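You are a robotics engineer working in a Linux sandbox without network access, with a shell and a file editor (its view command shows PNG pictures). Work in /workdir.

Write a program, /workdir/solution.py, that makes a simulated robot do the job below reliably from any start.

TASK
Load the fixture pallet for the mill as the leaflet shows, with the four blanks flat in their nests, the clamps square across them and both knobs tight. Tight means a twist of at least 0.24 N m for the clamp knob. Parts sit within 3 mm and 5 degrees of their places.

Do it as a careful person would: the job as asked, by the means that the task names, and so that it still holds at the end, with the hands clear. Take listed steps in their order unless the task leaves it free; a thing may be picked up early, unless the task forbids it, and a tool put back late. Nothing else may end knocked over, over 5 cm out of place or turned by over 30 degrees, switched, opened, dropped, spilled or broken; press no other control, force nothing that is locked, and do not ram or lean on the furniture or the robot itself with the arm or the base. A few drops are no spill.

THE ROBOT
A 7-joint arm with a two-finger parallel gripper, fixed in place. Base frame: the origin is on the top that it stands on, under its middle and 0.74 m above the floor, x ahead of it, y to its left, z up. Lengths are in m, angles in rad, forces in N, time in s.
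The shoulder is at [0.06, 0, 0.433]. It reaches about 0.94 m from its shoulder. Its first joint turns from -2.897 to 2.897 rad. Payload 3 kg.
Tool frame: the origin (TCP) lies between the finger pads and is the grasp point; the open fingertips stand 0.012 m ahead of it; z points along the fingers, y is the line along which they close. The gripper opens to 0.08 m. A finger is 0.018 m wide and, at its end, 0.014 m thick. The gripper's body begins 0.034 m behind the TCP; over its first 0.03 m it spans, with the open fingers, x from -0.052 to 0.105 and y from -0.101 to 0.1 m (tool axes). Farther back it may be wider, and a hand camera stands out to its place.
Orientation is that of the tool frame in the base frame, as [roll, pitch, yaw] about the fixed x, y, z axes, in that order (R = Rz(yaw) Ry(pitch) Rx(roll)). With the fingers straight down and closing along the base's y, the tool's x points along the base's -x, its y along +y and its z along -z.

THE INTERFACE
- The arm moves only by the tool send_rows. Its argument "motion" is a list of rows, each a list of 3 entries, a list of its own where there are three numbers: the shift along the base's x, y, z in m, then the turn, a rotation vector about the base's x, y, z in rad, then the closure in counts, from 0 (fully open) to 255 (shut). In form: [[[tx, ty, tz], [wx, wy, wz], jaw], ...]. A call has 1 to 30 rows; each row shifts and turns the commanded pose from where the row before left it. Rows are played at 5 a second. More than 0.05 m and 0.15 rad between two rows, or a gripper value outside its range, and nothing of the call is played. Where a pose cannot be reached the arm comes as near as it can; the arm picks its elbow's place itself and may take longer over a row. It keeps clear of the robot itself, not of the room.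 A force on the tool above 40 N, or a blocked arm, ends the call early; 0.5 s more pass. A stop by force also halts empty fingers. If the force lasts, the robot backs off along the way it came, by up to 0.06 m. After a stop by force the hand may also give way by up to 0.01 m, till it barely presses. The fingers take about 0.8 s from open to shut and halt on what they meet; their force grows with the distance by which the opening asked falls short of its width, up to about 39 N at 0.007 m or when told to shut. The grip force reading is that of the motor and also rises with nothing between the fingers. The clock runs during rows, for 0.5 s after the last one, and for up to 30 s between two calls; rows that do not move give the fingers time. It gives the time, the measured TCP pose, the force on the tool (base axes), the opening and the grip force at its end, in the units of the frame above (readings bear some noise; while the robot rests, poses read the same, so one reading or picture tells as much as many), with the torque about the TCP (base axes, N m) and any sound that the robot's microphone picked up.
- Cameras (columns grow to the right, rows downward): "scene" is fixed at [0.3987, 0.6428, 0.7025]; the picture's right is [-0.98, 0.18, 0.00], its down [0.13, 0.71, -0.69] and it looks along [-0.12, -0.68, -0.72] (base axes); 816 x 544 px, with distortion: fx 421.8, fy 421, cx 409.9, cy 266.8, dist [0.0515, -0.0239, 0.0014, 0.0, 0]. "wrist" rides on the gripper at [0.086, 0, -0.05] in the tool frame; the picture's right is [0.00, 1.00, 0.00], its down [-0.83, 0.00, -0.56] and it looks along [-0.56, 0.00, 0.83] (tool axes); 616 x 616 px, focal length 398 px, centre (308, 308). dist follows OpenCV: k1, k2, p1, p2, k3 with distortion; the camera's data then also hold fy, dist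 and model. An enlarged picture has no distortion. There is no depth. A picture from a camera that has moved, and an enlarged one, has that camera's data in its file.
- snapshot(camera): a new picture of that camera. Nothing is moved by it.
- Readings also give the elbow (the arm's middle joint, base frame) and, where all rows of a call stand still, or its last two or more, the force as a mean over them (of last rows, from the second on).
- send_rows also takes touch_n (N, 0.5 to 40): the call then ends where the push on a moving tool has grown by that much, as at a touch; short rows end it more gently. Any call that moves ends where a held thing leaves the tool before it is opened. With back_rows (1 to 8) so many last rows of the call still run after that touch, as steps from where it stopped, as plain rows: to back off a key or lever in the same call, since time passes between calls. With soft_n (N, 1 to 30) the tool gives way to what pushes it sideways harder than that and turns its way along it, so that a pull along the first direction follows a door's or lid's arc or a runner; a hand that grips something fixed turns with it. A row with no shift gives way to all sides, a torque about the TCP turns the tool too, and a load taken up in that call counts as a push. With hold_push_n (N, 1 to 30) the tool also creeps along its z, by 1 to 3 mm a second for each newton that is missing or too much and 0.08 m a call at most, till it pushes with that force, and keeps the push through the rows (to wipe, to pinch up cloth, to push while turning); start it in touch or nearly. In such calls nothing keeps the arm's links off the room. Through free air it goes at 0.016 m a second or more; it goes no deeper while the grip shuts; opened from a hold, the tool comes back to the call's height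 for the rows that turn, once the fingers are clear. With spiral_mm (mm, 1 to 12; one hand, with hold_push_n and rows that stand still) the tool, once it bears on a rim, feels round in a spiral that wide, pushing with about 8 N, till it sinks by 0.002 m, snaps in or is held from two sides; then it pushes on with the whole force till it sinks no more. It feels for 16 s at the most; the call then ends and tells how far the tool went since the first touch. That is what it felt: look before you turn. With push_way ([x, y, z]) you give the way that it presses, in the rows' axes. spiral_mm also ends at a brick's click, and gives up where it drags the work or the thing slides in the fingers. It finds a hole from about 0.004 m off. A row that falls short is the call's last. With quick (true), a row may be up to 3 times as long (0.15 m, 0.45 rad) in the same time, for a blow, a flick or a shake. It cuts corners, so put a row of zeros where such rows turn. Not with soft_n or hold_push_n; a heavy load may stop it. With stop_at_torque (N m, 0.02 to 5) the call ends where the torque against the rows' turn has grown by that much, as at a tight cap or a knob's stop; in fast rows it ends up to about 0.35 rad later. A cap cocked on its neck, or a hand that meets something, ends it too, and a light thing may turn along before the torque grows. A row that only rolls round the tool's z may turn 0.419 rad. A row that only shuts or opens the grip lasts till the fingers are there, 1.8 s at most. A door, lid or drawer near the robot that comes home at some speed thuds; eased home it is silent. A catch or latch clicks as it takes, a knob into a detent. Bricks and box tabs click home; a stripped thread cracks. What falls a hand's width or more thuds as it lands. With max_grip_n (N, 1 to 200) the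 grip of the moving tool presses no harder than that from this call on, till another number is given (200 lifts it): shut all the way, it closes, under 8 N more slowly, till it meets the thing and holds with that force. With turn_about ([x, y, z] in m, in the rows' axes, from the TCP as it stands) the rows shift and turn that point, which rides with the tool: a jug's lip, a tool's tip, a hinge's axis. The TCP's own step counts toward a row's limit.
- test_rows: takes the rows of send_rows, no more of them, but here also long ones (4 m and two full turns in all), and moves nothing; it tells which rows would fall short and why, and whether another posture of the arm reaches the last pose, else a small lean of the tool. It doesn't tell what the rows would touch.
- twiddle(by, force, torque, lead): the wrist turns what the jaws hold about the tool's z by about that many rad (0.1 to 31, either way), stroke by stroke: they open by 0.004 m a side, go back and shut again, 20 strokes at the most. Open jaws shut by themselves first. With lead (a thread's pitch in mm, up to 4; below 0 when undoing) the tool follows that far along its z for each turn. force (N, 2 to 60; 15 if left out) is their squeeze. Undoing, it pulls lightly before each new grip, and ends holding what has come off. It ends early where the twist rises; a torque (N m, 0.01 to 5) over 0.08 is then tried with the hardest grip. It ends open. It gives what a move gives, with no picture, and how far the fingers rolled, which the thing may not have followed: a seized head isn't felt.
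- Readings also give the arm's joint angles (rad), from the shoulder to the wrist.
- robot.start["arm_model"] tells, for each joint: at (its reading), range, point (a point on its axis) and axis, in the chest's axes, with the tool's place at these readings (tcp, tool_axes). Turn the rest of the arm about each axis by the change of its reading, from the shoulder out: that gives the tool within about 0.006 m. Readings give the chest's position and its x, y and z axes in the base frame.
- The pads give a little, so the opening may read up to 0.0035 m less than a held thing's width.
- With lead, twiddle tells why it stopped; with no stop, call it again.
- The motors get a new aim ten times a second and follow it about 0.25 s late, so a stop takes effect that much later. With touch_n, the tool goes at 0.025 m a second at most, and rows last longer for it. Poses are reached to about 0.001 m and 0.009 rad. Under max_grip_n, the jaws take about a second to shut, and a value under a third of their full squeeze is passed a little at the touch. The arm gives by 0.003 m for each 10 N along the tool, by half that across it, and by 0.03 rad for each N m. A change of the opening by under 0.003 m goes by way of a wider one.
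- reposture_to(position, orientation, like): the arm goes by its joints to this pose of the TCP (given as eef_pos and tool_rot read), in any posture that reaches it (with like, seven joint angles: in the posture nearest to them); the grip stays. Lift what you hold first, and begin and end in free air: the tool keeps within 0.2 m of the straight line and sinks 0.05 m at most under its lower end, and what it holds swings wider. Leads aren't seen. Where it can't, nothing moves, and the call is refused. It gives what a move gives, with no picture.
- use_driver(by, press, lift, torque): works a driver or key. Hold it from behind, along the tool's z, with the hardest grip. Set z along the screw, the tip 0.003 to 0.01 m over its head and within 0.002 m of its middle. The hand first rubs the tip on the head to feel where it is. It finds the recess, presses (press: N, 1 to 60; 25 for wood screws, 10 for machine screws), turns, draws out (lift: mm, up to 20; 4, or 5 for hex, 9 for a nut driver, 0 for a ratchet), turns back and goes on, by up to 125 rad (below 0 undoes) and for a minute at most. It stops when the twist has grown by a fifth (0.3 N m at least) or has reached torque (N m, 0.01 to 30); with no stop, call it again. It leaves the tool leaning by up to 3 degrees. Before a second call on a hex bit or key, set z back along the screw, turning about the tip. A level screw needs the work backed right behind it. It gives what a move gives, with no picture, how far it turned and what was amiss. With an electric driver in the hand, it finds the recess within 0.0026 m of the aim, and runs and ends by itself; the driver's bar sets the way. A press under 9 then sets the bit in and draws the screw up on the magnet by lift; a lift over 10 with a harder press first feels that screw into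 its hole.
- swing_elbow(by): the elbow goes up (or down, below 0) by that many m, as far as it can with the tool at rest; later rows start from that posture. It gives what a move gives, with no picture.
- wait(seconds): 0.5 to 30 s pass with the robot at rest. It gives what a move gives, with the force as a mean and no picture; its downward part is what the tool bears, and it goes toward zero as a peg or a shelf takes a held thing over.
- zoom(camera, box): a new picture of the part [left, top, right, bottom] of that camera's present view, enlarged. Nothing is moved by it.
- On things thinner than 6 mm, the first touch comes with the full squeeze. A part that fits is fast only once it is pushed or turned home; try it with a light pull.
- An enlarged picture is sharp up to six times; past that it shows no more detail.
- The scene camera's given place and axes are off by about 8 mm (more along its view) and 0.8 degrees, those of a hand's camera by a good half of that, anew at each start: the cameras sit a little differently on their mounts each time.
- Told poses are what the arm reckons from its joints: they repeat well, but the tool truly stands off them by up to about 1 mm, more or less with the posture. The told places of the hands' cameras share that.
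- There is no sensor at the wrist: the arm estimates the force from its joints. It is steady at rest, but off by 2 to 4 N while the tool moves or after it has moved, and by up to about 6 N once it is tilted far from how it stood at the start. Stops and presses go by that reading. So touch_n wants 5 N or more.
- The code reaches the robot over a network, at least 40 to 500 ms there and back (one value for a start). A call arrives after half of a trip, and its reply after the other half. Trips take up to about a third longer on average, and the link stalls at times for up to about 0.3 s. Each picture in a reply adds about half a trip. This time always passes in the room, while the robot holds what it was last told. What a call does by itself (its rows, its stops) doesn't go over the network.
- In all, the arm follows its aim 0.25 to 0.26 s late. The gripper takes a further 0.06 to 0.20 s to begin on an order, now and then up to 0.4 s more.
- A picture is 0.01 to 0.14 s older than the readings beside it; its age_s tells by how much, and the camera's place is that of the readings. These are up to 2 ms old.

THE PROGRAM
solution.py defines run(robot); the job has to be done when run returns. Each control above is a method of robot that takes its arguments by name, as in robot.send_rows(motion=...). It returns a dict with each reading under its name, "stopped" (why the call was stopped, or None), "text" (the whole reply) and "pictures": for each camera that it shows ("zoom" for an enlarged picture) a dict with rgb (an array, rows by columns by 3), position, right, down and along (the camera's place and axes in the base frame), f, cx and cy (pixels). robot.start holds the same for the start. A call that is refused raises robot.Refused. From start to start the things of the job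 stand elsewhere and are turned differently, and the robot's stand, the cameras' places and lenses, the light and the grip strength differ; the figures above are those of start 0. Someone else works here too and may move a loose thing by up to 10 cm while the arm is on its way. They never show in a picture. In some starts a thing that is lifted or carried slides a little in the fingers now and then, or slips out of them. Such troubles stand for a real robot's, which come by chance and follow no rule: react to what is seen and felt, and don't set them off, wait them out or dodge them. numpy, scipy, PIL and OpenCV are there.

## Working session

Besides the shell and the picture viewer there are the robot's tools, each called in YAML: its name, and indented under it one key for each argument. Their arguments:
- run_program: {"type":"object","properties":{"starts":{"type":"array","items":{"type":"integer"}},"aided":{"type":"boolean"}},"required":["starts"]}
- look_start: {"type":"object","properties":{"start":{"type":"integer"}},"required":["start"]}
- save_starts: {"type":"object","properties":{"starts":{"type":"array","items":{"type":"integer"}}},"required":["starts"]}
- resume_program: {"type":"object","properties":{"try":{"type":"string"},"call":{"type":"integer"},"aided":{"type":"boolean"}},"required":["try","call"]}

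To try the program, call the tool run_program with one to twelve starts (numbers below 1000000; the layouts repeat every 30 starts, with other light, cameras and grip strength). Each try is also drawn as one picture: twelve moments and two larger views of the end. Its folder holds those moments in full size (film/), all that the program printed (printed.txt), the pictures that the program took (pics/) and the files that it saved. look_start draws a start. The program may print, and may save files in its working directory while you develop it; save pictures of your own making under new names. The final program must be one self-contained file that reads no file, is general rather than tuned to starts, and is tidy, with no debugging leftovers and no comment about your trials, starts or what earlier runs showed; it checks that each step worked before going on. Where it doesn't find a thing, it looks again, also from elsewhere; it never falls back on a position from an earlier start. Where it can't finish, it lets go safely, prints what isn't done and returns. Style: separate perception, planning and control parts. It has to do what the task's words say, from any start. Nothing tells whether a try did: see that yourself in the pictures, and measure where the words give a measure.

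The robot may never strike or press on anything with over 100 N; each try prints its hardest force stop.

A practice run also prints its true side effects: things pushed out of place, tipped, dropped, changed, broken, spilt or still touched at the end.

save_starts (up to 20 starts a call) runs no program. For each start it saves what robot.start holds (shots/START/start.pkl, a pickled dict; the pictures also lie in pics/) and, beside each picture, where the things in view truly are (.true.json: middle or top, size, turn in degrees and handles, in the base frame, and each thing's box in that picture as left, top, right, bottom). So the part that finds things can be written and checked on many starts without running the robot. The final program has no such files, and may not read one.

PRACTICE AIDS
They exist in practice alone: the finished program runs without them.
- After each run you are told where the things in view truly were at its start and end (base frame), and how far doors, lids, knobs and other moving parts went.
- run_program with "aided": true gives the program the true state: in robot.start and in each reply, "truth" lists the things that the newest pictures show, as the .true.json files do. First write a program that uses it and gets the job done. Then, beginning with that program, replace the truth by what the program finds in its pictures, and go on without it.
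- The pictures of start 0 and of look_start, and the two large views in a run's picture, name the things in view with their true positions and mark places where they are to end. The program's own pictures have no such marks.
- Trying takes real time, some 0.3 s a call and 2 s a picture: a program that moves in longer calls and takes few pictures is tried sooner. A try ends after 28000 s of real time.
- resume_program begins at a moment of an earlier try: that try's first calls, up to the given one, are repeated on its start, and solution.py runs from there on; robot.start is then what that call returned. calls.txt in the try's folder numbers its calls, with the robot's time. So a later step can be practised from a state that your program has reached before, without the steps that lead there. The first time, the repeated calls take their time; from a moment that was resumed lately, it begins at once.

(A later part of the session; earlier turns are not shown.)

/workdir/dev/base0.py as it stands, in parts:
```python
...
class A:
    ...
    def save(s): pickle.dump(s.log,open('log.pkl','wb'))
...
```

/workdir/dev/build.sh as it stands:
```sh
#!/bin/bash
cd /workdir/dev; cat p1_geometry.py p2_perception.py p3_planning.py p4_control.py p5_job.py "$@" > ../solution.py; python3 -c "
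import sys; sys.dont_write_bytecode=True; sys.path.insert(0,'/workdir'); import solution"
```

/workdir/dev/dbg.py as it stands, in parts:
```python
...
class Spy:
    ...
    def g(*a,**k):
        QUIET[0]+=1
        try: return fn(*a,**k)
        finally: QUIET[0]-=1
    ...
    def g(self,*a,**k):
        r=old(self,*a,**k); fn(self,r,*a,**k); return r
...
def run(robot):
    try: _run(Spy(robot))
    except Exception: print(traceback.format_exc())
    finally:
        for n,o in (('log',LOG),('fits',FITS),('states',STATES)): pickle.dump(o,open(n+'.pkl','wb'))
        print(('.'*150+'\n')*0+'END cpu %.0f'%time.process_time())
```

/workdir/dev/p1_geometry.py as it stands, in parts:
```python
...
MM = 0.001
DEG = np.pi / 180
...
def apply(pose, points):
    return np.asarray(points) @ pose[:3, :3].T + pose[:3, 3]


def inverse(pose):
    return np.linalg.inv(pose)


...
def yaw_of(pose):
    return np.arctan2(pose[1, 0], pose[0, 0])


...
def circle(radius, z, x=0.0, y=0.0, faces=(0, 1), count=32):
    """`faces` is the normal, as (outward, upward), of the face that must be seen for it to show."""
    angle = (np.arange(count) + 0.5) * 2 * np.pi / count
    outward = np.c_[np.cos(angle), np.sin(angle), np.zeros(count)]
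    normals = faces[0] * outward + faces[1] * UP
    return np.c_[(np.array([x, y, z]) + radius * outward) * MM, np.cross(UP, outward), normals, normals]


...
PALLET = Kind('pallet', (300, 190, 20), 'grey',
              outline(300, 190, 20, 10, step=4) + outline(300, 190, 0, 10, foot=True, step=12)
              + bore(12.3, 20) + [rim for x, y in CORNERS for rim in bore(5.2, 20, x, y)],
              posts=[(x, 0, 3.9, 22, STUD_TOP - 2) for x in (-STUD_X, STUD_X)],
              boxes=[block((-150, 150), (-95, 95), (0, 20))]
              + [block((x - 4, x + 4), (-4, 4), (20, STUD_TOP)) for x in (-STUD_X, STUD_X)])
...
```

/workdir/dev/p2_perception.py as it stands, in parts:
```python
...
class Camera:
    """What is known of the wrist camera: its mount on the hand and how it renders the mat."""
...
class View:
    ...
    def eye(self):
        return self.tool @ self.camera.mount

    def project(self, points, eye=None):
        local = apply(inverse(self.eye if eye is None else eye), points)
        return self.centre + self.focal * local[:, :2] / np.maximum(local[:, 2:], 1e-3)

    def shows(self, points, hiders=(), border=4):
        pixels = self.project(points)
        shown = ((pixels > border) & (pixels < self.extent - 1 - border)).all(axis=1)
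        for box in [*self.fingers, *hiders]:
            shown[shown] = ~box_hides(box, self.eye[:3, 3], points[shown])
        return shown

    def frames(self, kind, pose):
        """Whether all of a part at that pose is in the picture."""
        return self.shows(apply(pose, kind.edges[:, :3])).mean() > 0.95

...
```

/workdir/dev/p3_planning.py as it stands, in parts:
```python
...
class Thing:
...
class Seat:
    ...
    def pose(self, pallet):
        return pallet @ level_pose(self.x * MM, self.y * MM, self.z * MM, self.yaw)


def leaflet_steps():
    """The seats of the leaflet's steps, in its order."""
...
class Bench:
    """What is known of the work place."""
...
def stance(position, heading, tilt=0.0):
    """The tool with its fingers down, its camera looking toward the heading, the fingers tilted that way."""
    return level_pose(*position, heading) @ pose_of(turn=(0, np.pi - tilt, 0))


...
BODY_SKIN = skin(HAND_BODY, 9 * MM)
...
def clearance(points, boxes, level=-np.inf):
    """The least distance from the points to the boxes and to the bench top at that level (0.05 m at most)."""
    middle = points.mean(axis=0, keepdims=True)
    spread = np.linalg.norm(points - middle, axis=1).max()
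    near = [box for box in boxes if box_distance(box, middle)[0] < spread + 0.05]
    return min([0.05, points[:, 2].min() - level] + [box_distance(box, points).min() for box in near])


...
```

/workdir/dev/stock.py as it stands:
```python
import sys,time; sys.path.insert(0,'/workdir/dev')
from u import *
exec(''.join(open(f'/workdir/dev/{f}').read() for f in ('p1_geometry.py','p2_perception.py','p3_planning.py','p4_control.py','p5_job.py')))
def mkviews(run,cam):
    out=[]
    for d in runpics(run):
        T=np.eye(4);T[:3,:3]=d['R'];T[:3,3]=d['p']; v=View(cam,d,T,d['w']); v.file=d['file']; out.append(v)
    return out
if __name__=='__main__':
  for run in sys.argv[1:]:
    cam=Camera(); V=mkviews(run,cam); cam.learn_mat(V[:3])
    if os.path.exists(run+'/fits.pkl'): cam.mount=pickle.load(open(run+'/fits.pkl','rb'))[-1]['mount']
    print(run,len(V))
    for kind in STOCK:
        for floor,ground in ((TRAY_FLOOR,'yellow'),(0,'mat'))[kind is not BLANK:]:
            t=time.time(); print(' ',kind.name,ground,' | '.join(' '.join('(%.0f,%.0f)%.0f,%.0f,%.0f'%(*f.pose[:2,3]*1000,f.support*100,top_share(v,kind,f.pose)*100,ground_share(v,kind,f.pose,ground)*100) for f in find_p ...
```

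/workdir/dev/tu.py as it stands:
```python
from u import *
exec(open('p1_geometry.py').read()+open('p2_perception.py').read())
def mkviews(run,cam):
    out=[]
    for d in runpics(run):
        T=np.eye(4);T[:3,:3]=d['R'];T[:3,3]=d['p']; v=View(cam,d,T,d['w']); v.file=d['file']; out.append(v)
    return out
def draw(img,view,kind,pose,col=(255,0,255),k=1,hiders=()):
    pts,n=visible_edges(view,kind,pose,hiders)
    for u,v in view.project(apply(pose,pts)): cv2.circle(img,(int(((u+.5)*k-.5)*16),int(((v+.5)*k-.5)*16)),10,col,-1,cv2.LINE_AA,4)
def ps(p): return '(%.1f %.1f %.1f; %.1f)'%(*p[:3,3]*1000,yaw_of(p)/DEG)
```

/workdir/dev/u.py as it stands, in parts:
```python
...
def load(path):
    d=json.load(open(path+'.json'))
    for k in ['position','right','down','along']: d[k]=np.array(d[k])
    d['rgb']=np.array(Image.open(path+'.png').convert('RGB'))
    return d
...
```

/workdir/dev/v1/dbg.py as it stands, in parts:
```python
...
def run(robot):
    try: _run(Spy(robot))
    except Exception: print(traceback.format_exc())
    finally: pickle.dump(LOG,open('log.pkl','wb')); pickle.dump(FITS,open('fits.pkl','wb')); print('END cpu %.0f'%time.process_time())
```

```bash
cd /workdir/dev; python3 - <<'E'
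s=open('p2_perception.py').read()
s=s.replace('''        """Whether all of a part at that pose is in the picture."""
        return self.shows(apply(pose, kind.edges[:, :3])).mean() > 0.95''','''        """Whether all of a part at that pose is in the picture; of the pallet, most will do."""
        return self.shows(apply(pose, kind.edges[:, :3])).mean() > (0.7 if kind is PALLET else 0.95)''')
open('p2_perception.py','w').write(s)
s=open('dbg.py').read()
s=s.replace("print(('.'*150+'\\n')*0+'END cpu %.0f'%time.process_time())","print('END cpu %.0f'%time.process_time())")
open('dbg.py','w').write(s)
E
./build.sh dbg.py; cat > /workdir/dev/sum.sh <<'E'
#!/bin/bash
# short story of runs
for r in "$@"; do echo "## $r"; awk '/^== /{step=$2" "$3" "$4" call "$(NF-2)} /Setback|Giving|Not done|loaded and|Error|RELAY|spiral|slip|left the|thud|fell short/{print "  ["step"] " substr($0,1,230)}' $r/printed.txt; done
E
chmod +x sum.sh
```

```text
(no output)
```

run_program:
  starts: [0,1,2]

```text
start 0: the program ran to its end; ended at 323 s after 152 calls; force stops 1, the hardest at 41 N; side effects: none; picture: runs/011_start0/film.png
truly, at the start (base frame, m): nest bar middle [0.418, 0.021, 0.009], turned -45.0 degrees; nest bar middle [0.475, -0.134, 0.009], turned 139.0 degrees; bar blank middle [0.758, 0.452, 0.018], turned -155.0 degrees; bar blank middle [0.785, 0.394, 0.018], turned -155.0 degrees; bar blank middle [0.812, 0.336, 0.018], turned -155.0 degrees; bar blank middle [0.839, 0.278, 0.018], turned -155.0 degrees; dowel pin middle [0.542, 0.341, 0.019], turned -161.0 degrees; dowel pin middle [0.504, 0.328, 0.019], turned -161.0 degrees; dowel pin middle [0.467, 0.315, 0.019], turned -161.0 degrees; dowel pin middle [0.429, 0.301, 0.019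], turned -161.0 degrees; setting post middle [0.401, 0.231, 0.019], turned -112.0 degrees; bridge clamp middle [0.24, 0.152, 0.007], turned -144.0 degrees; thrust collar middle [0.429, 0.17, 0.005], turned -150.0 degrees; bridge clamp middle [0.277, -0.068, 0.007], turned -112.0 degrees; thrust collar middle [0.357, 0.164, 0.005], turned -143.0 degrees; clamp knob middle [0.32, 0.024, 0.011], turned -163.0 degrees
truly, at the end (base frame, m): nest bar middle [0.418, 0.021, 0.009], turned -45.0 degrees; nest bar middle [0.475, -0.134, 0.009], turned 139.0 degrees; bar blank middle [0.758, 0.452, 0.018], turned -155.0 degrees; bar blank middle [0.785, 0.394, 0.018], turned -155.0 degrees; bar blank middle [0.812, 0.336, 0.018], turned -155.0 degrees; bar blank middle [0.839, 0.278, 0.018], turned -155.0 degrees; dowel pin middle [0.613, 0.278, 0.02], turned -165.0 degrees; dowel pin middle [0.465, -0.22, 0.014], turned 144.0 degrees; dowel pin middle [0.465, -0.219, 0.042], turned 139.0 degrees; dowel pin middle [0.429, 0.302, 0.019], turned -160.0 degrees; setting post middle [0.401, 0.231, 0.019], turned -112.0 degrees; bridge clamp middle [0.24, 0.152, 0.007], turned -144.0 degrees; thrust collar middle [0.429, 0.17, 0.005], turned -150.0 degrees; bridge clamp middle [0.277, -0.068, 0.007], turned -112.0 degrees; thrust collar middle [0.357, 0.164, 0.005], turned -143.0 degrees; clamp knob middle [0.32, 0.024, 0.011], turned -163.0 degrees
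33  0.  ] s0.21 n58
Setback: the dowel pin sits askew in the fingers.
      [136] t294 send_rows {} [484.5 -78.1 361.2] F [2.8, 0.9, -2.2] M [0.24, 0.27, -0.06] w9.3 ['stops so far: 1, the hardest at 41 N']
      [138] t299 send_rows {} [ 464.6 -219.2   38.7] F [1.4, -1.0, 1.6] M [0.17, -0.08, -0.09] w9.3 ['stops so far: 1, the hardest at 41 N']
      [139] t301 send_rows {'touch_n': 7} [ 465.1 -219.3   38.7] F [2.3, -1.5, 0.7] M [0.34, 0.11, -0.05] w9.3 ['stops so far: 1, the hardest at 41 N', 'stopped in row 4: touch']
      [140] t302 send_rows {} [ 465.1 -219.3   38.6] F [3.0, -1.7, -0.9] M [0.36, 0.18, -0.04] w20.3 ['stops so far: 1, the hardest at 41 N']
      [141] t304 send_rows {} [ 463.4 -217.4   98.7] F [2.8, 0.3, -2.3] M [0.02, 0.17, -0.14] w20.3 ['stops so far: 1, the hardest at 41 N']
    set down (465.5 -218.9 0.0; -30.0 lean 0.0)
      [142] t308 send_rows {} [588.1 139.2 272.6] F [1.1, 0.3, -0.9] M [0.22, 0.09, -0.04] w79.8 ['stops so far: 1, the hardest at 41 N']
    fit #40 pallet d [ 0.03 -0.11  0.  ] [-0.  0. -0.] s0.75 n754
  pick (465.5 -218.9 0.0; -30.0 lean 0.0) hold [ 0.   0.  30.5] turn -2 tilt 0 skew 0 open 20 cost 0.4 put turn 1
      [145] t313 send_rows {} [ 465.3 -219.1   90.2] F [0.0, -0.1, 0.2] M [0.05, -0.17, 0.0] w19.7 ['stops so far: 1, the hardest at 41 N']
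    fit #41 dowel pin d [ 0.06 -0.7  -0.  ] [-0. -0.  0.] s0.18 n110
Setback: the dowel pin is not where it was.
      [147] t316 send_rows {} [ 488.8 -232.2  273.1] F [0.7, -0.6, -1.2] M [0.34, -0.03, -0.01] w80.0 ['stops so far: 1, the hardest at 41 N']
stock #42 rack(486,321) bar(417,21) bar(474,-134) clamp(277,-68) clamp(240,153) post(401,231) blank(784,393) blank(812,335) blank(839,278) blank(758,451) knob(391,-199) knob(320,24) collar(429,171) collar(357,165) pin(429,302) pin(466,-220)
  pick (466.1 -219.8 0.0; -30.0 lean 0.0) hold [ 0.   0.  30.5] turn -2 tilt 0 skew 0 open 20 cost 0.4 put turn 1
      [150] t321 send_rows {} [ 465.6 -219.6   90.4] F [2.1, -1.4, 0.3] M [0.15, -0.07, 0.0] w20.0 ['stops so far: 1, the hardest at 41 N']
    fit #43 dowel pin d [-0.78 -0.19 -0.  ] [ 0. -0.  0.] s0.17 n110
Setback: the dowel pin is not where it was.
Giving up: the dowel pin could not be fitted.
      [152] t323 send_rows {} [ 465.8 -220.3  219.1] F [1.4, -0.5, -2.1] M [0.13, 0.04, -0.07] w20.0 ['stops so far: 1, the hardest at 41 N']
Not done: 3 x dowel pin, 2 x nest bar, 1 x setting post, 4 x blank, 2 x bridge clamp, 2 x thrust collar, 2 x clamp knob.
END cpu 65

start 1: the program ran to its end; ended at 423 s after 190 calls; force stops 0; side effects: none; picture: runs/011_start1/film.png
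truly, at the start (base frame, m): nest bar middle [0.375, 0.034, 0.009], turned -40.0 degrees; nest bar middle [0.388, -0.056, 0.009], turned 135.0 degrees; bar blank middle [0.655, 0.487, 0.018], turned -138.0 degrees; bar blank middle [0.698, 0.44, 0.018], turned -138.0 degrees; bar blank middle [0.741, 0.393, 0.018], turned -138.0 degrees; bar blank middle [0.784, 0.346, 0.018], turned -138.0 degrees; dowel pin middle [0.559, 0.37, 0.019], turned -117.0 degrees; dowel pin middle [0.541, 0.334, 0.019], turned -117.0 degrees; dowel pin middle [0.522, 0.298, 0.019], turned -117.0 degrees; dowel pin middle [0.504, 0.263, 0.019], turned -117.0 degrees; setting post middle [0.436, 0.248, 0.019], turned -161.0 degrees; bridge clamp middle [0.186, 0.051, 0.007], turned -105.0 degrees; thrust collar middle [0.375, 0.182, 0.005], turned -139.0 degrees; bridge clamp middle [0.233, -0.017, 0.007], turned -139.0 degrees; thrust collar middle [0.429, 0.187, 0.005], turned -153.0 degrees; clamp knob middle [0.342, -0.116, 0.011], turned -173.0 degrees
truly, at the end (base frame, m): nest bar middle [0.522, 0.186, 0.029], turned 45.0 degrees; nest bar middle [0.439, -0.3, 0.009], turned 180.0 degrees; bar blank middle [0.655, 0.487, 0.018], turned -138.0 degrees; bar blank middle [0.698, 0.44, 0.018], turned -138.0 degrees; bar blank middle [0.741, 0.393, 0.018], turned -138.0 degrees; bar blank middle [0.784, 0.346, 0.018], turned -138.0 degrees; dowel pin middle [0.532, -0.009, 0.02], turned 180.0 degrees; dowel pin middle [0.716, 0.175, 0.02], turned 180.0 degrees; dowel pin middle [0.614, 0.277, 0.02], turned -120.0 degrees; setting post middle [0.436, 0.248, 0.019], turned -161.0 degrees; bridge clamp middle [0.186, 0.051, 0.007], turned -105.0 degrees; thrust collar middle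 [0.375, 0.182, 0.005], turned -139.0 degrees; bridge clamp middle [0.233, -0.017, 0.007], turned -139.0 degrees; thrust collar middle [0.429, 0.187, 0.005], turned -153.0 degrees; clamp knob middle [0.342, -0.116, 0.011], turned -173.0 degrees; clamp knob middle [0.355, -0.199, 0.011], turned -129.0 degrees
r d [ 0.1   0.12 -0.  ] [-0.   -0.   -0.27] s0.35 n292
    fit #39 nest bar d [-0.18  0.25  0.  ] [0. 0. 0.] s0.26 n128
Setback: the nest bar is not between the fingers as it should be.
stock #40 rack(532,317) clamp(233,-17) clamp(186,50) post(437,248) blank(699,440) blank(741,393) blank(655,487) blank(785,344) knob(343,-116) knob(355,-199) collar(375,182) collar(430,187) bar(430,-58)
  pick (429.9 -58.3 0.7; 119.6 lean 0.0) hold [ 0.  0. 16.] turn -51 tilt 0 skew 0 open 31 cost 0.4 RELAY
    fit #42 nest bar d [-0.38  0.18  0.  ] [-0.    0.   -0.02] s0.56 n292
    fit #42 nest bar d [ 0.4  -0.46  0.  ] [-0.   -0.   -0.02] s0.34 n292
    fit #43 nest bar d [-0.12  0.48  0.  ] [-0.   -0.    0.04] s0.44 n127
    held w24.8 load [ 0.02 -0.19 15.85] q [-0.13  0.61  0.06  2.63  0.38 -0.11  0.59]
      [159] t352 send_rows {'touch_n': 7} [ 443.7 -295.2   16.6] F [-0.9, 0.4, -1.8] M [0.07, 0.08, 0.08] w24.8 ['stopped in row 15: touch']
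    set down (444.3 -295.4 0.7; 180.0 lean 0.0)
Setback: no grip takes the nest bar to its place.
  pick (444.3 -295.4 0.7; 180.0 lean 0.0) hold [ 0.  0. 16.] turn 38 tilt 0 skew 0 open 31 cost 0.2 RELAY
    fit #45 nest bar d [0.49 0.2  0.  ] [-0.   -0.    0.28] s0.53 n291
    fit #45 nest bar d [-0.57 -0.39  0.  ] [-0.   -0.    0.26] s0.35 n291
    fit #46 nest bar d [-0.43  0.15  0.  ] [-0.   -0.    0.09] s0.36 n128
    held w24.8 load [-0.29 -0.26 16.45] q [-0.66  0.69  0.    2.32  0.02  0.13 -0.68]
      [173] t384 send_rows {'touch_n': 7} [429.2 -58.3  17.1] F [-0.2, -0.6, -0.3] M [0.32, 0.22, -0.05] w24.8 ['stopped in row 15: touch']
    set down (429.7 -59.6 0.7; 120.0 lean 0.0)
Setback: no grip takes the nest bar to its place.
  pick (429.7 -59.6 0.7; 120.0 lean 0.0) hold [ 0.  0. 16.] turn -51 tilt 0 skew 0 open 31 cost 0.3 RELAY
    fit #48 nest bar d [1.06 0.03 0.  ] [-0.    0.    0.09] s0.46 n290
    fit #48 nest bar d [-1.1  -0.12  0.  ] [ 0.   -0.    0.11] s0.37 n289
    fit #49 nest bar d [0.03 0.38 0.  ] [-0.   -0.   -0.02] s0.47 n126
    held w24.8 load [ 0.58 -0.22 15.65] q [-0.16  0.62  0.09  2.62  0.45 -0.11  0.52]
      [187] t417 send_rows {'touch_n': 7} [ 440.6 -299.7   16.2] F [-2.5, 1.0, -0.8] M [0.21, -0.54, -0.06] w24.8 ['stopped in row 15: touch']
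    set down (440.1 -299.3 0.7; 180.0 lean 0.0)
Setback: no grip takes the nest bar to its place.
Giving up: the nest bar could not be fitted.
Not done: 1 x nest bar, 1 x setting post, 4 x blank, 2 x bridge clamp, 2 x thrust collar, 2 x clamp knob.
END cpu 69

start 2: the program ran to its end; ended at 1012 s after 369 calls; force stops 0; side effects: none; picture: runs/011_start2/film.png
truly, at the start (base frame, m): nest bar middle [0.284, -0.322, 0.009], turned -87.0 degrees; nest bar middle [0.227, -0.381, 0.009], turned 87.0 degrees; bar blank middle [0.787, -0.232, 0.018], turned 179.0 degrees; bar blank middle [0.786, -0.296, 0.018], turned 179.0 degrees; bar blank middle [0.784, -0.359, 0.018], turned 179.0 degrees; bar blank middle [0.783, -0.423, 0.018], turned 179.0 degrees; dowel pin middle [0.632, -0.168, 0.019], turned 142.0 degrees; dowel pin middle [0.6, -0.143, 0.019], turned 142.0 degrees; dowel pin middle [0.569, -0.119, 0.019], turned 142.0 degrees; dowel pin middle [0.537, -0.094, 0.019], turned 142.0 degrees; setting post middle [0.479, -0.179, 0.019], turned 164.0 degrees; bridge clamp middle [0.273, -0.11, 0.007], turned 177.0 degrees; thrust collar middle [0.449, -0.125, 0.005], turned -168.0 degrees; bridge clamp middle [0.123, -0.244, 0.007], turned -161.0 degrees; thrust collar middle [0.387, -0.125, 0.005], turned 161.0 degrees; clamp knob middle [0.148, -0.435, 0.011], turned -178.0 degrees
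truly, at the end (base frame, m): nest bar middle [0.5, -0.237, 0.029], turned 0.0 degrees; nest bar middle [0.5, -0.382, 0.029], turned -180.0 degrees; bar blank middle [0.402, -0.309, 0.038], turned 90.0 degrees; bar blank middle [0.46, -0.309, 0.038], turned 90.0 degrees; bar blank middle [0.539, -0.309, 0.038], turned 90.0 degrees; bar blank middle [0.598, -0.309, 0.038], turned 90.0 degrees; dowel pin middle [0.37, -0.382, 0.02], turned 89.0 degrees; dowel pin middle [0.63, -0.382, 0.02], turned 122.0 degrees; dowel pin middle [0.37, -0.237, 0.02], turned 121.0 degrees; setting post middle [0.5, -0.31, 0.031], turned 168.0 degrees; bridge clamp middle [0.569, -0.31, 0.051], turned -180.0 degrees; thrust collar middle [0.432, -0.309, 0.063], turned -122.0 degrees; bridge clamp middle [0.431, -0.31, 0.051], turned 0.0 degrees; thrust collar middle [0.569, -0.309, 0.063], turned -171.0 degrees; clamp knob middle [0.569, -0.31, 0.079], turned -95.0 degrees; clamp knob middle [0.431, -0.31, 0.079], turned -72.0 degrees
.  0. -0.] s0.47 n156
    fit #86 clamp knob d [-1.02 -0.06 -0.  ] [0. 0. 0.] s0.62 n118
    held w34.3 load [ 0.56 -0.07 18.35] q [-0.29  1.01 -0.84  2.3   1.55  0.69 -1.06]
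    fit #87 clamp knob d [ 0.72 -0.04 -0.54] [-0.01  0.36 -0.  ] s0.64 n118
    fit #87 pallet d [0.53 0.48 0.  ] [ 0. -0.  0.] s0.65 n117
      [344] t642 send_rows {'touch_n': 7} [ 569.3 -309.6   94. ] F [-0.9, 3.1, 1.7] M [-0.17, -0.29, 0.14] w34.1 ['stopped in row 12: touch']
      [345] t709 twiddle {'by': 31, 'lead': 1.25, 'torque': 0.4} [ 570.1 -309.6   90. ] F [-0.9, 0.9, -1.9] M [0.02, -0.16, 0.05] w53.0 ['fingers rolled: 18.151', 'strokes: 7']
      [346] t775 twiddle {'by': 31, 'lead': 1.25, 'torque': 0.4} [ 569.3 -309.4   86.9] F [0.0, 1.9, 0.6] M [-0.16, -0.09, 0.18] w52.1 ['fingers rolled: 15.708', 'strokes: 6']
      [347] t812 twiddle {'by': 31, 'lead': 1.25, 'torque': 0.4} [ 569.3 -309.8   86. ] F [-0.3, 2.5, -0.5] M [-0.22, -0.12, 0.03] w52.1 ['fingers rolled: 2.251', 'strokes: 4', 'stopped: the twist at the wrist rose to the torque asked for']
    fit #88 clamp knob d [-0.2   0.62 -0.  ] [0. 0. 0.] s0.43 n156
== 16 clamp knob -69.0 0 call 350 cpu 75
  pick (119.6 -329.7 0.3; -75.0 lean 0.0) hold [ 0.  0. 19.] turn 5 tilt nan skew 0 open 45 cost 0.1 put turn -5
    fit #89 clamp knob d [-0.42 -0.08 -0.  ] [-0.  0. -0.] s0.40 n156
    fit #90 clamp knob d [-0.49 -0.24 -0.  ] [0. 0. 0.] s0.56 n122
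    held w34.8 load [ 0.71  0.01 18.35] q [-1.49  0.61  0.24  2.7   0.73 -0.21 -0.7 ]
    fit #91 clamp knob d [ 0.76  0.02 -0.45] [ 0.1   0.47 -0.  ] s0.64 n118
    fit #91 pallet d [ 0.36  0.1  -0.  ] [ 0. -0.  0.] s0.82 n142
      [362] t838 send_rows {'touch_n': 7} [ 431.  -309.6   94.1] F [0.8, 0.8, 0.2] M [0.24, -0.13, 0.05] w33.8 ['stopped in row 8: touch']
      [363] t905 twiddle {'by': 31, 'lead': 1.25, 'torque': 0.4} [ 431.7 -309.4   90.2] F [-0.4, 1.1, -0.5] M [-0.04, -0.27, -0.03] w52.1 ['fingers rolled: 18.151', 'strokes: 7']
      [364] t971 twiddle {'by': 31, 'lead': 1.25, 'torque': 0.4} [ 431.3 -309.6   86.4] F [0.6, 3.7, -0.5] M [-0.19, -0.16, -0.06] w52.1 ['fingers rolled: 15.708', 'strokes: 6']
      [365] t1006 twiddle {'by': 31, 'lead': 1.25, 'torque': 0.4} [ 431.3 -310.7   85.2] F [1.2, 1.9, -1.5] M [0.12, -0.06, 0.02] w52.8 ['fingers rolled: 2.478', 'strokes: 4', 'stopped: the twist at the wrist rose to the torque asked for']
    fit #92 clamp knob d [-0.48  0.57 -0.  ] [ 0.  0. -0.] s0.46 n156
The pallet is loaded and both knobs are tight.
END cpu 75
```

```bash
cd /workdir; dev/sum.sh runs/011_start?; grep -v "stops so far" runs/011_start0/printed.txt | grep -v "pallet d\|held w" | cut -c1-150 | head -48; cd dev; python3 ov.py ../runs/011_start0 /tmp/o1.png 5 320 $(grep -o "fit #[0-9]* dowel" ../runs/011_start0/printed.txt | sed 's/fit #//; s/ dowel/:pin/' | head -20)
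```

```text
## runs/011_start0
  [1 dowel pin call 42]       [51] t123 send_rows {} [504.2 326.7 125.5] F [0.8, -1.1, -2.5] M [0.09, -0.13, -0.09] w0.0 ['stopped in row 7: the held thing left the tool; the commanded pose is now the measured one']
  [1 dowel pin call 42] Setback: the dowel pin is not in the fingers.
  [1 dowel pin call 42]       [66] t150 send_rows {} [428.6  93.4  54.5] F [0.6, 0.2, -1.4] M [-0.07, -0.16, -0.03] w0.0 ['stopped in row 6: the held thing left the tool; the commanded pose is now the measured one']
  [1 dowel pin call 42] Setback: the dowel pin is not in the fingers.
  [1 dowel pin call 42]       [88] t198 send_rows {'hold_push_n': 12, 'spiral_mm': 3, 'push_way': [0, 0, -1]} [432.   91.7  55.5] F [1.8, 2.1, 5.6] M [0.16, -0.11, -0.12] w9.0 ['the tool went since the first touch: [0.002, -0.0018, 0.0001]']
  [1 dowel pin call 42] Setback: the dowel pin sits askew in the fingers.
  [1 dowel pin call 42]       [125] t277 send_rows {'hold_push_n': 12, 'spiral_mm': 3, 'push_way': [0, 0, -1]} [430.5  91.6  57.3] F [2.4, 1.1, 4.9] M [0.03, 0.01, 0.0] w9.0 ['the tool went since the first touch: [0.002, -0.0015, -0.0001]', 'stops so far
  [1 dowel pin call 42] Setback: the dowel pin sits askew in the fingers.
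  [1 dowel pin call 42] Setback: the dowel pin is not where it was.
  [1 dowel pin call 42] Setback: the dowel pin is not where it was.
  [1 dowel pin call 42] Giving up: the dowel pin could not be fitted.
  [1 dowel pin call 42] Not done: 3 x dowel pin, 2 x nest bar, 1 x setting post, 4 x blank, 2 x bridge clamp, 2 x thrust collar, 2 x clamp knob.
## runs/011_start1
  [4 nest bar call 87]   before(Handler,'pick',lambda s,m: print('  pick',ps(m.start),'hold',m.grip.hold[:3,3]*1000,'turn %.0f tilt %.0f skew %.0f open %.0f cost %.1f'%(wrist_turn(m.pick)/DEG,np.arccos(-m.pick[2,2])/DEG,m.grip.skew/DEG,m.grip.opening*10
  [5 nest bar call 103]   pick (387.9 -56.5 0.7; 135.3 lean 0.0) hold [ 0.  0. 16.] turn -35 tilt 0 skew 0 open 31 cost 0.2 RELAY
  [5 nest bar call 103] Setback: no grip takes the nest bar to its place.
  [5 nest bar call 103]   pick (445.2 -294.4 0.7; 180.0 lean 0.0) hold [ 0.  0. 16.] turn 37 tilt 0 skew 0 open 31 cost 0.2 RELAY
  [5 nest bar call 103] Setback: no grip takes the nest bar to its place.
  [5 nest bar call 103]   pick (429.8 -59.1 0.7; 120.0 lean 0.0) hold [ 0.  0. 16.] turn -51 tilt 0 skew 0 open 31 cost 0.3 RELAY
  [5 nest bar call 103] Setback: the nest bar is not between the fingers as it should be.
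  [5 nest bar call 103]   pick (429.9 -58.3 0.7; 119.6 lean 0.0) hold [ 0.  0. 16.] turn -51 tilt 0 skew 0 open 31 cost 0.4 RELAY
  [5 nest bar call 103] Setback: no grip takes the nest bar to its place.
  [5 nest bar call 103]   pick (444.3 -295.4 0.7; 180.0 lean 0.0) hold [ 0.  0. 16.] turn 38 tilt 0 skew 0 open 31 cost 0.2 RELAY
  [5 nest bar call 103] Setback: no grip takes the nest bar to its place.
  [5 nest bar call 103]   pick (429.7 -59.6 0.7; 120.0 lean 0.0) hold [ 0.  0. 16.] turn -51 tilt 0 skew 0 open 31 cost 0.3 RELAY
  [5 nest bar call 103] Setback: no grip takes the nest bar to its place.
  [5 nest bar call 103] Giving up: the nest bar could not be fitted.
  [5 nest bar call 103] Not done: 1 x nest bar, 1 x setting post, 4 x blank, 2 x bridge clamp, 2 x thrust collar, 2 x clamp knob.
## runs/011_start2
  [3 dowel pin call 70]   before(Handler,'pick',lambda s,m: print('  pick',ps(m.start),'hold',m.grip.hold[:3,3]*1000,'turn %.0f tilt %.0f skew %.0f open %.0f cost %.1f'%(wrist_turn(m.pick)/DEG,np.arccos(-m.pick[2,2])/DEG,m.grip.skew/DEG,m.grip.opening*10
  [3 dowel pin call 70] Setback: the dowel pin is not where it was.
  [3 dowel pin call 70] Setback: the dowel pin is not where it was.
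  [4 nest bar call 97] Setback: the nest bar is not between the fingers as it should be.
  [6 setting post call 144]       [152] t299 send_rows {} [ 479.5 -179.6   64.1] F [-0.7, 1.5, -1.2] M [-0.15, -0.09, 0.01] w0.0 ['stopped in row 8: the held thing left the tool; the commanded pose is now the measured one']
  [6 setting post call 144] Setback: the setting post is not in the fingers.
  [12 bridge clamp call 263]   pick (122.3 -244.1 0.3; -160.8 lean 0.0) hold [26.  0. 15.] turn -79 tilt 0 skew 0 open 34 cost 2.0 RELAY
  [16 clamp knob call 350] The pallet is loaded and both knobs are tight.
calibrated (572.6 134.3 0.0; 44.9 lean 0.0) misfit 0.45 [1.17 0.24 0.6 ] [-1.84 -4.66 -1.52] 8
stock #10 rack(486,321) bar(417,21) bar(474,-134) clamp(277,-68) clamp(240,153) post(401,231) blank(784,393) blank(812,335) blank(839,278) blank(758,4
== 0 dowel pin 130.0 72.5 call 23 cpu 52
  pick (542.3 340.7 5.0; 34.0 lean 0.0) hold [ 0.   0.  30.5] turn -1 tilt 0 skew 0 open 20 cost 0.6 put turn 3
    fit #11 dowel pin d [-1.28  0.23 -0.  ] [ 0. -0. -0.] s0.31 n88
    fit #12 dowel pin d [ 0.43  0.08 -0.  ] [-0.  0.  0.] s0.47 n39
    fit #13 dowel pin d [ 0.36  0.01 -0.11] [ 0.02 -0.32  0.  ] s0.52 n61
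      [37] t103 send_rows {'touch_n': 10} [612.9 277.3  36.7] F [1.0, -3.7, 0.2] M [0.51, -0.02, -0.17] w9.0 ['stopped in row 19: touch']
    left -0.0 [ 0.31  0.4  -0.01]
    fit #14 dowel pin d [-0.26  0.33  0.  ] [ 0. -0. -0.] s0.24 n82
    fit #15 dowel pin d [-0.24  0.51  0.  ] [-0. -0. -0.] s0.52 n70
== 1 dowel pin -130.0 72.5 call 42 cpu 53
  pick (504.5 327.7 5.0; 34.0 lean 0.0) hold [ 0.   0.  30.5] turn -2 tilt 0 skew 0 open 20 cost 0.5 put turn 1
    fit #16 dowel pin d [-0.41  0.1  -0.  ] [-0.  0. -0.] s0.52 n88
    fit #17 dowel pin d [ 0.11  0.69 -0.  ] [-0.  0.  0.] s0.55 n40
      [51] t123 send_rows {} [504.2 326.7 125.5] F [0.8, -1.1, -2.5] M [0.09, -0.13, -0.09] w0.0 ['stopped in row 7: the held thing left the tool; the
Setback: the dowel pin is not in the fingers.
stock #18 rack(486,321) bar(417,21) bar(474,-134) clamp(277,-68) clamp(240,153) post(401,231) blank(784,393) blank(812,335) blank(839,278) blank(758,4
  pick (504.5 327.7 5.0; 34.0 lean 0.0) hold [ 0.   0.  30.5] turn -2 tilt 0 skew 0 open 20 cost 0.5 put turn 1
    fit #19 dowel pin d [ 0.07  0.26 -0.  ] [-0.  0. -0.] s0.47 n88
    fit #20 dowel pin d [0.17 0.06 0.  ] [-0. -0. -0.] s0.52 n39
    fit #21 dowel pin d [ 0.18  0.11 -0.04] [ 0.16 -0.38  0.  ] s0.50 n61
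      [66] t150 send_rows {} [428.6  93.4  54.5] F [0.6, 0.2, -1.4] M [-0.07, -0.16, -0.03] w0.0 ['stopped in row 6: the held thing left the tool; the
Setback: the dowel pin is not in the fingers.
stock #22 rack(486,321) bar(417,21) bar(474,-134) clamp(277,-68) clamp(240,153) post(401,231) blank(784,393) blank(812,335) blank(839,278) blank(758,4
  pick (466.6 314.7 5.0; 34.0 lean 0.0) hold [ 0.   0.  30.5] turn -4 tilt 0 skew 0 open 20 cost 0.5 put turn 1
    fit #23 dowel pin d [-0.25  0.5   0.  ] [-0. -0. -0.] s0.46 n88
    fit #24 dowel pin d [0.48 0.28 0.  ] [-0. -0. -0.] s0.57 n39
    fit #25 dowel pin d [0.   0.15 0.02] [ 0.16 -0.3  -0.  ] s0.46 n61
      [86] t181 send_rows {'touch_n': 10} [429.6  93.7  55.5] F [0.3, -0.8, 4.6] M [0.16, -0.19, -0.08] w9.0 ['stopped in row 4: touch']
    fit #26 dowel pin d [ 0.29 -0.01  8.66] [-0.04 -0.09  0.  ] s0.48 n51
    left 27.5 [ 0.67  0.28 18.82]
      [88] t198 send_rows {'hold_push_n': 12, 'spiral_mm': 3, 'push_way': [0, 0, -1]} [432.   91.7  55.5] F [1.8, 2.1, 5.6] M [0.16, -0.11, -0.12] w9.
      [89] t200 send_rows {'touch_n': 10} [431.7  91.1  55.8] F [2.9, 0.4, 1.0] M [0.13, 0.15, -0.14] w9.0 ['stopped in row 4: touch']
    fit #27 dowel pin d [-0.21 -0.03  0.08] [-0.06  0.1   0.  ] s0.47 n51
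    left 27.9 [ 2.77 -2.32 19.12]
    fit #28 dowel pin d [-0.16 -0.04  0.06] [-0.04  0.08 -0.  ] s0.50 n51
      [98] t211 send_rows {'touch_n': 10} [429.6  93.3  45.1] F [3.5, -0.8, 0.9] M [0.17, 0.33, -0.11] w9.3 ['stopped in row 4: touch']
    fit #29 dowel pin d [-0.28 -0.06 -4.6 ] [ 0.06  0.03 -0.  ] s0.10 n59
Setback: the dowel pin sits askew in the fingers.
    set down (485.1 -262.3 0.0; -30.0 lean 0.0)
  pick (485.1 -262.3 0.0; -30.0 lean 0.0) hold [ 0.   0.  30.5] turn 2 tilt 0 skew 0 open 20 cost 0.4 put turn 1
    fit #32 dowel pin d [-0.79  0.33 -0.  ] [-0. -0.  0.] s0.39 n110
    fit #33 dowel pin d [ 0.03  0.16 -0.  ] [ 0. -0.  0.] s0.47 n61
    fit #34 dowel pin d [ 0.14  0.08 -0.07] [ 0.15 -0.26  0.  ] s0.47 n61
    fit #35 dowel pin d [-0.2  -0.05  6.74] [-0.02  1.53  0.  ] s0.49 n53
    left 28.1 [-0.27 -0.4  21.33]
    fit #36 dowel pin d [-0.03 -0.04  0.  ] [-0.08  0.25  0.  ] s0.54 n53
```

View /tmp/o1.png

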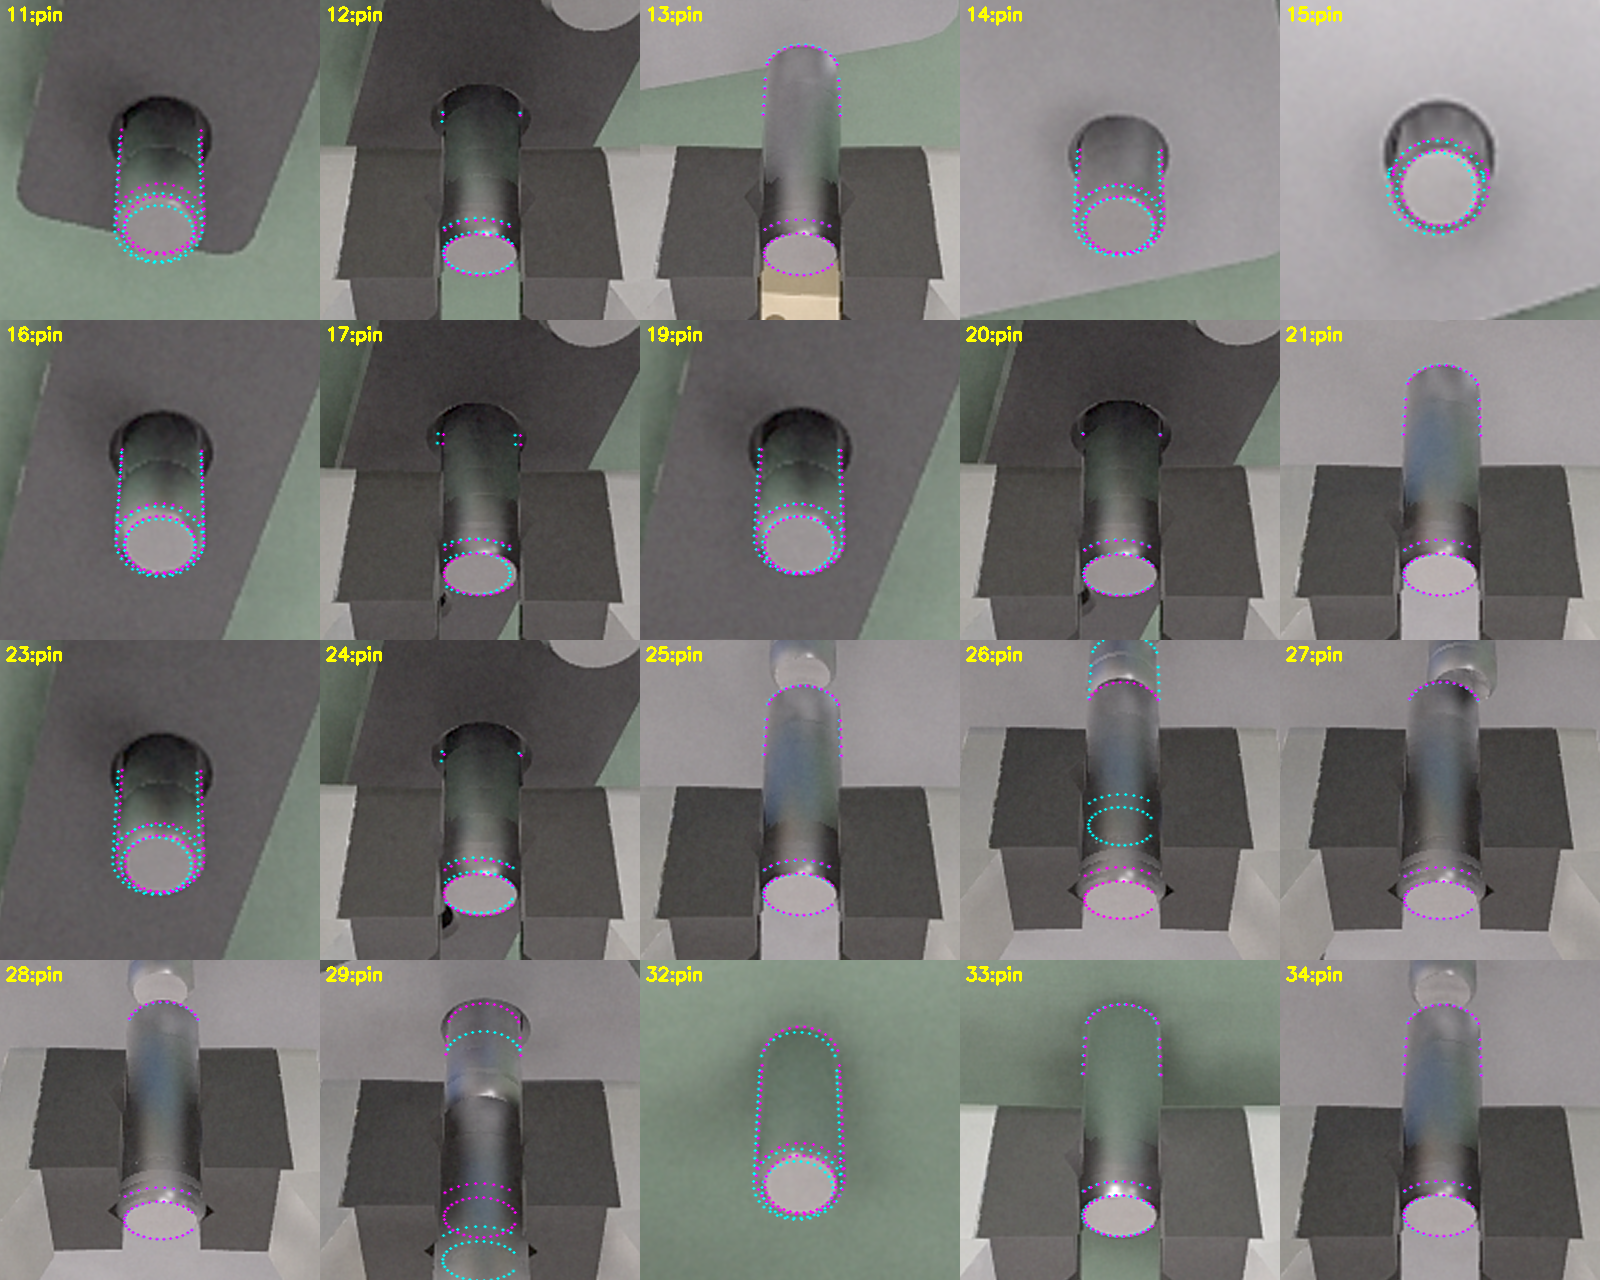

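```bash
cd /workdir/dev; cat >> stock.py <<'E'
KINDS={k.name:k for k in list(globals().values()) if isinstance(k,Kind)}
def state(run,k):
    st=pickle.load(open(run+'/states.pkl','rb'))[k]; b=Bench()
    b.pallet=st['pallet']; b.leaflet=st['leaflet']; b.things=[Thing(KINDS[n],p,f) for n,p,f in st['things']]
    cam=Camera(); cam.mount=st['mount']; cam.mat=st['mat']
    return b,cam
def ps(p): return '(%.1f %.1f %.1f; %.1f)'%(*p[:3,3]*1000,yaw_of(p)/DEG)
def drawbox(img,v,box,col=(255,0,255)):
    c,h=box; P=np.array(list(product(*[(-x,x) for x in h])))
    for i in range(8):
        for j in range(i):
            if bin(i^j).count('1')==1:
                pts=apply(c,np.linspace(P[i],P[j],60)); ok=apply(inverse(v.eye),pts)[:,2]>0.02
                for u,w in v.project(pts[ok]): 
                    if abs(u)<3000 and abs(w)<3000: cv2.circle(img,(int(u),int(w)),1,col,-1)
E
python3 - <<'E'
from stock import *
run='../runs/011_start1'; b,cam=state(run,5); V=mkviews(run,cam)
c,h=b.leaflet[0]; l=inverse(b.pallet)@c
print(l,h); foot=apply(l,[(-h[0],-h[1],-h[2]),(h[0],-h[1],-h[2])]); print(foot)
seat=leaflet_steps()[5]; g=seat.pose(b.pallet)
for off in (-100,-69,-35,0,35,69,100):
    for hd in (0,):
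        t=g@stance((off*MM,0,0.016),hd,0); print(off,round(clearance(apply(t,BODY_SKIN),b.leaflet)*1000,1),end='; ')
ims=[]
for n in (1,3,4,7):
    img=V[n].rgb.copy(); drawbox(img,V[n],b.leaflet[0]); ims.append(img)
Image.fromarray(np.vstack([np.hstack(ims[:2]),np.hstack(ims[2:])])).save('/tmp/o1.png')
E
```

```text
[[-0.9998 -0.0156 -0.009   0.0859]
 [ 0.018  -0.8659 -0.4999 -0.2622]
 [ 0.     -0.5     0.866   0.0947]
 [ 0.      0.      0.      1.    ]] [0.3023 0.0765 0.1525]
[[ 0.3908 -0.1251  0.0008]
 [-0.2138 -0.1142  0.0008]]
-100 -12.2; -69 -12.7; -35 -13.2; 0 -13.7; 35 -14.3; 69 -14.8; 100 -15.3; 
```

View /tmp/o1.png

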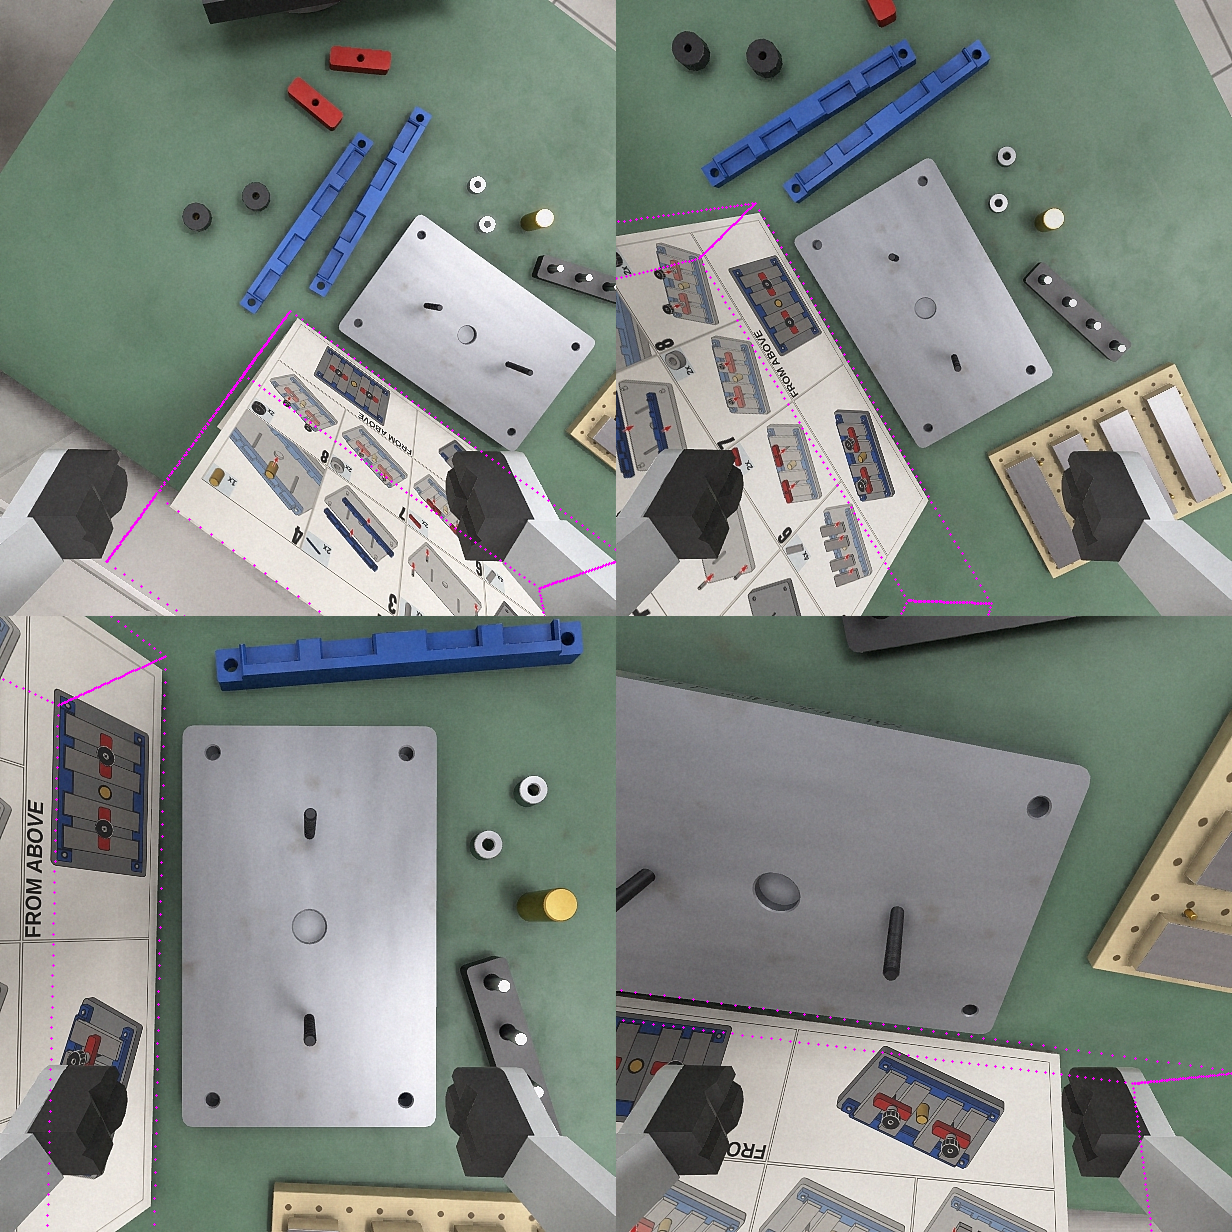

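```bash
cd /workdir/dev; python3 - <<'E'
from stock import *
for s in (1,0,2):
    run=f'../runs/011_start{s}'; b,cam=state(run,0); V=mkviews(run,cam)
    # SIFT triangulation on the sheet
    sift=cv2.SIFT_create(); P=[]
    K=[sift.detectAndCompute(cv2.resize(cv2.cvtColor(v.rgb,cv2.COLOR_RGB2GRAY),None,fx=2,fy=2),None) for v in V[:11]]
    def ray(v,p): d=np.r_[((np.array(p)+.5)/2-.5-v.centre)/v.focal,1]; d=v.eye[:3,:3]@d; return d/np.linalg.norm(d)
    for i in range(11):
        for j in range(i):
            for m,n in cv2.BFMatcher().knnMatch(K[i][1],K[j][1],k=2):
                if m.distance<0.7*n.distance:
                    a,c=ray(V[i],K[i][0][m.queryIdx].pt),ray(V[j],K[j][0][m.trainIdx].pt); o1,o2=V[i].eye[:3,3],V[j].eye[:3,3]
                    if a@c>0.985: continue
                    t=np.linalg.lstsq(np.c_[a,-c],o2-o1,rcond=None)[0]; p,q=o1+t[0]*a,o2+t[1]*c
                    if np.linalg.norm(p-q)<0.0015 and t.min()>0.15: P.append((p+q)/2)
    P=apply(inverse(b.pallet),np.array(P))*1000
    Q=P[(P[:,1]<-100)&(P[:,1]>-450)&(abs(P[:,0])<300)&(P[:,2]>3)]
    best=None; rng=np.random.default_rng(0)
    for _ in range(3000):
        x=Q[rng.choice(len(Q),3,False)]; n=np.cross(x[1]-x[0],x[2]-x[0]); n/=np.linalg.norm(n)+1e-9
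        inl=abs((Q-x[0])@n)<2
        if best is None or inl.sum()>best.sum(): best=inl
    R=Q[best]; c=R.mean(0); n=np.linalg.svd(R-c)[2][2]; n*=np.sign(n[2])
    print(s,len(Q),best.sum(),'normal',n,'slope from level %.1f'%np.degrees(np.arccos(n[2])),'y at z=0,x=0: %.1f'%(c@n/n[1]),'ranges',R.min(0),R.max(0))
    l=inverse(b.pallet)@b.leaflet[0][0]; h=b.leaflet[0][1]; print(apply(l,[(-h[0],-h[1],-h[2]),(h[0],-h[1],-h[2])]))
E
```

```text
1 401 401 normal [0.0196 0.8674 0.4973] slope from level 60.2 y at z=0,x=0: -116.0 ranges [-200.2991 -233.269     4.3918] [ 217.8598 -103.3461  202.82  ]
[[ 0.3908 -0.1251  0.0008]
 [-0.2138 -0.1142  0.0008]]
0 251 251 normal [-0.0355  0.7889  0.6136] slope from level 52.2 y at z=0,x=0: -172.9 ranges [-266.4215 -348.4824    3.9538] [ 199.2962 -100.7853  156.9962]
[[ 0.2571 -0.1713  0.0015]
 [-0.1793 -0.2023  0.0015]]
2 240 240 normal [0.0205 0.7757 0.6308] slope from level 50.9 y at z=0,x=0: -168.1 ranges [-271.0929 -277.9799    8.2905] [ 211.8221 -125.7439  159.9889]
[[ 0.2166 -0.1832  0.0012]
 [-0.2213 -0.1906  0.0012]]
```

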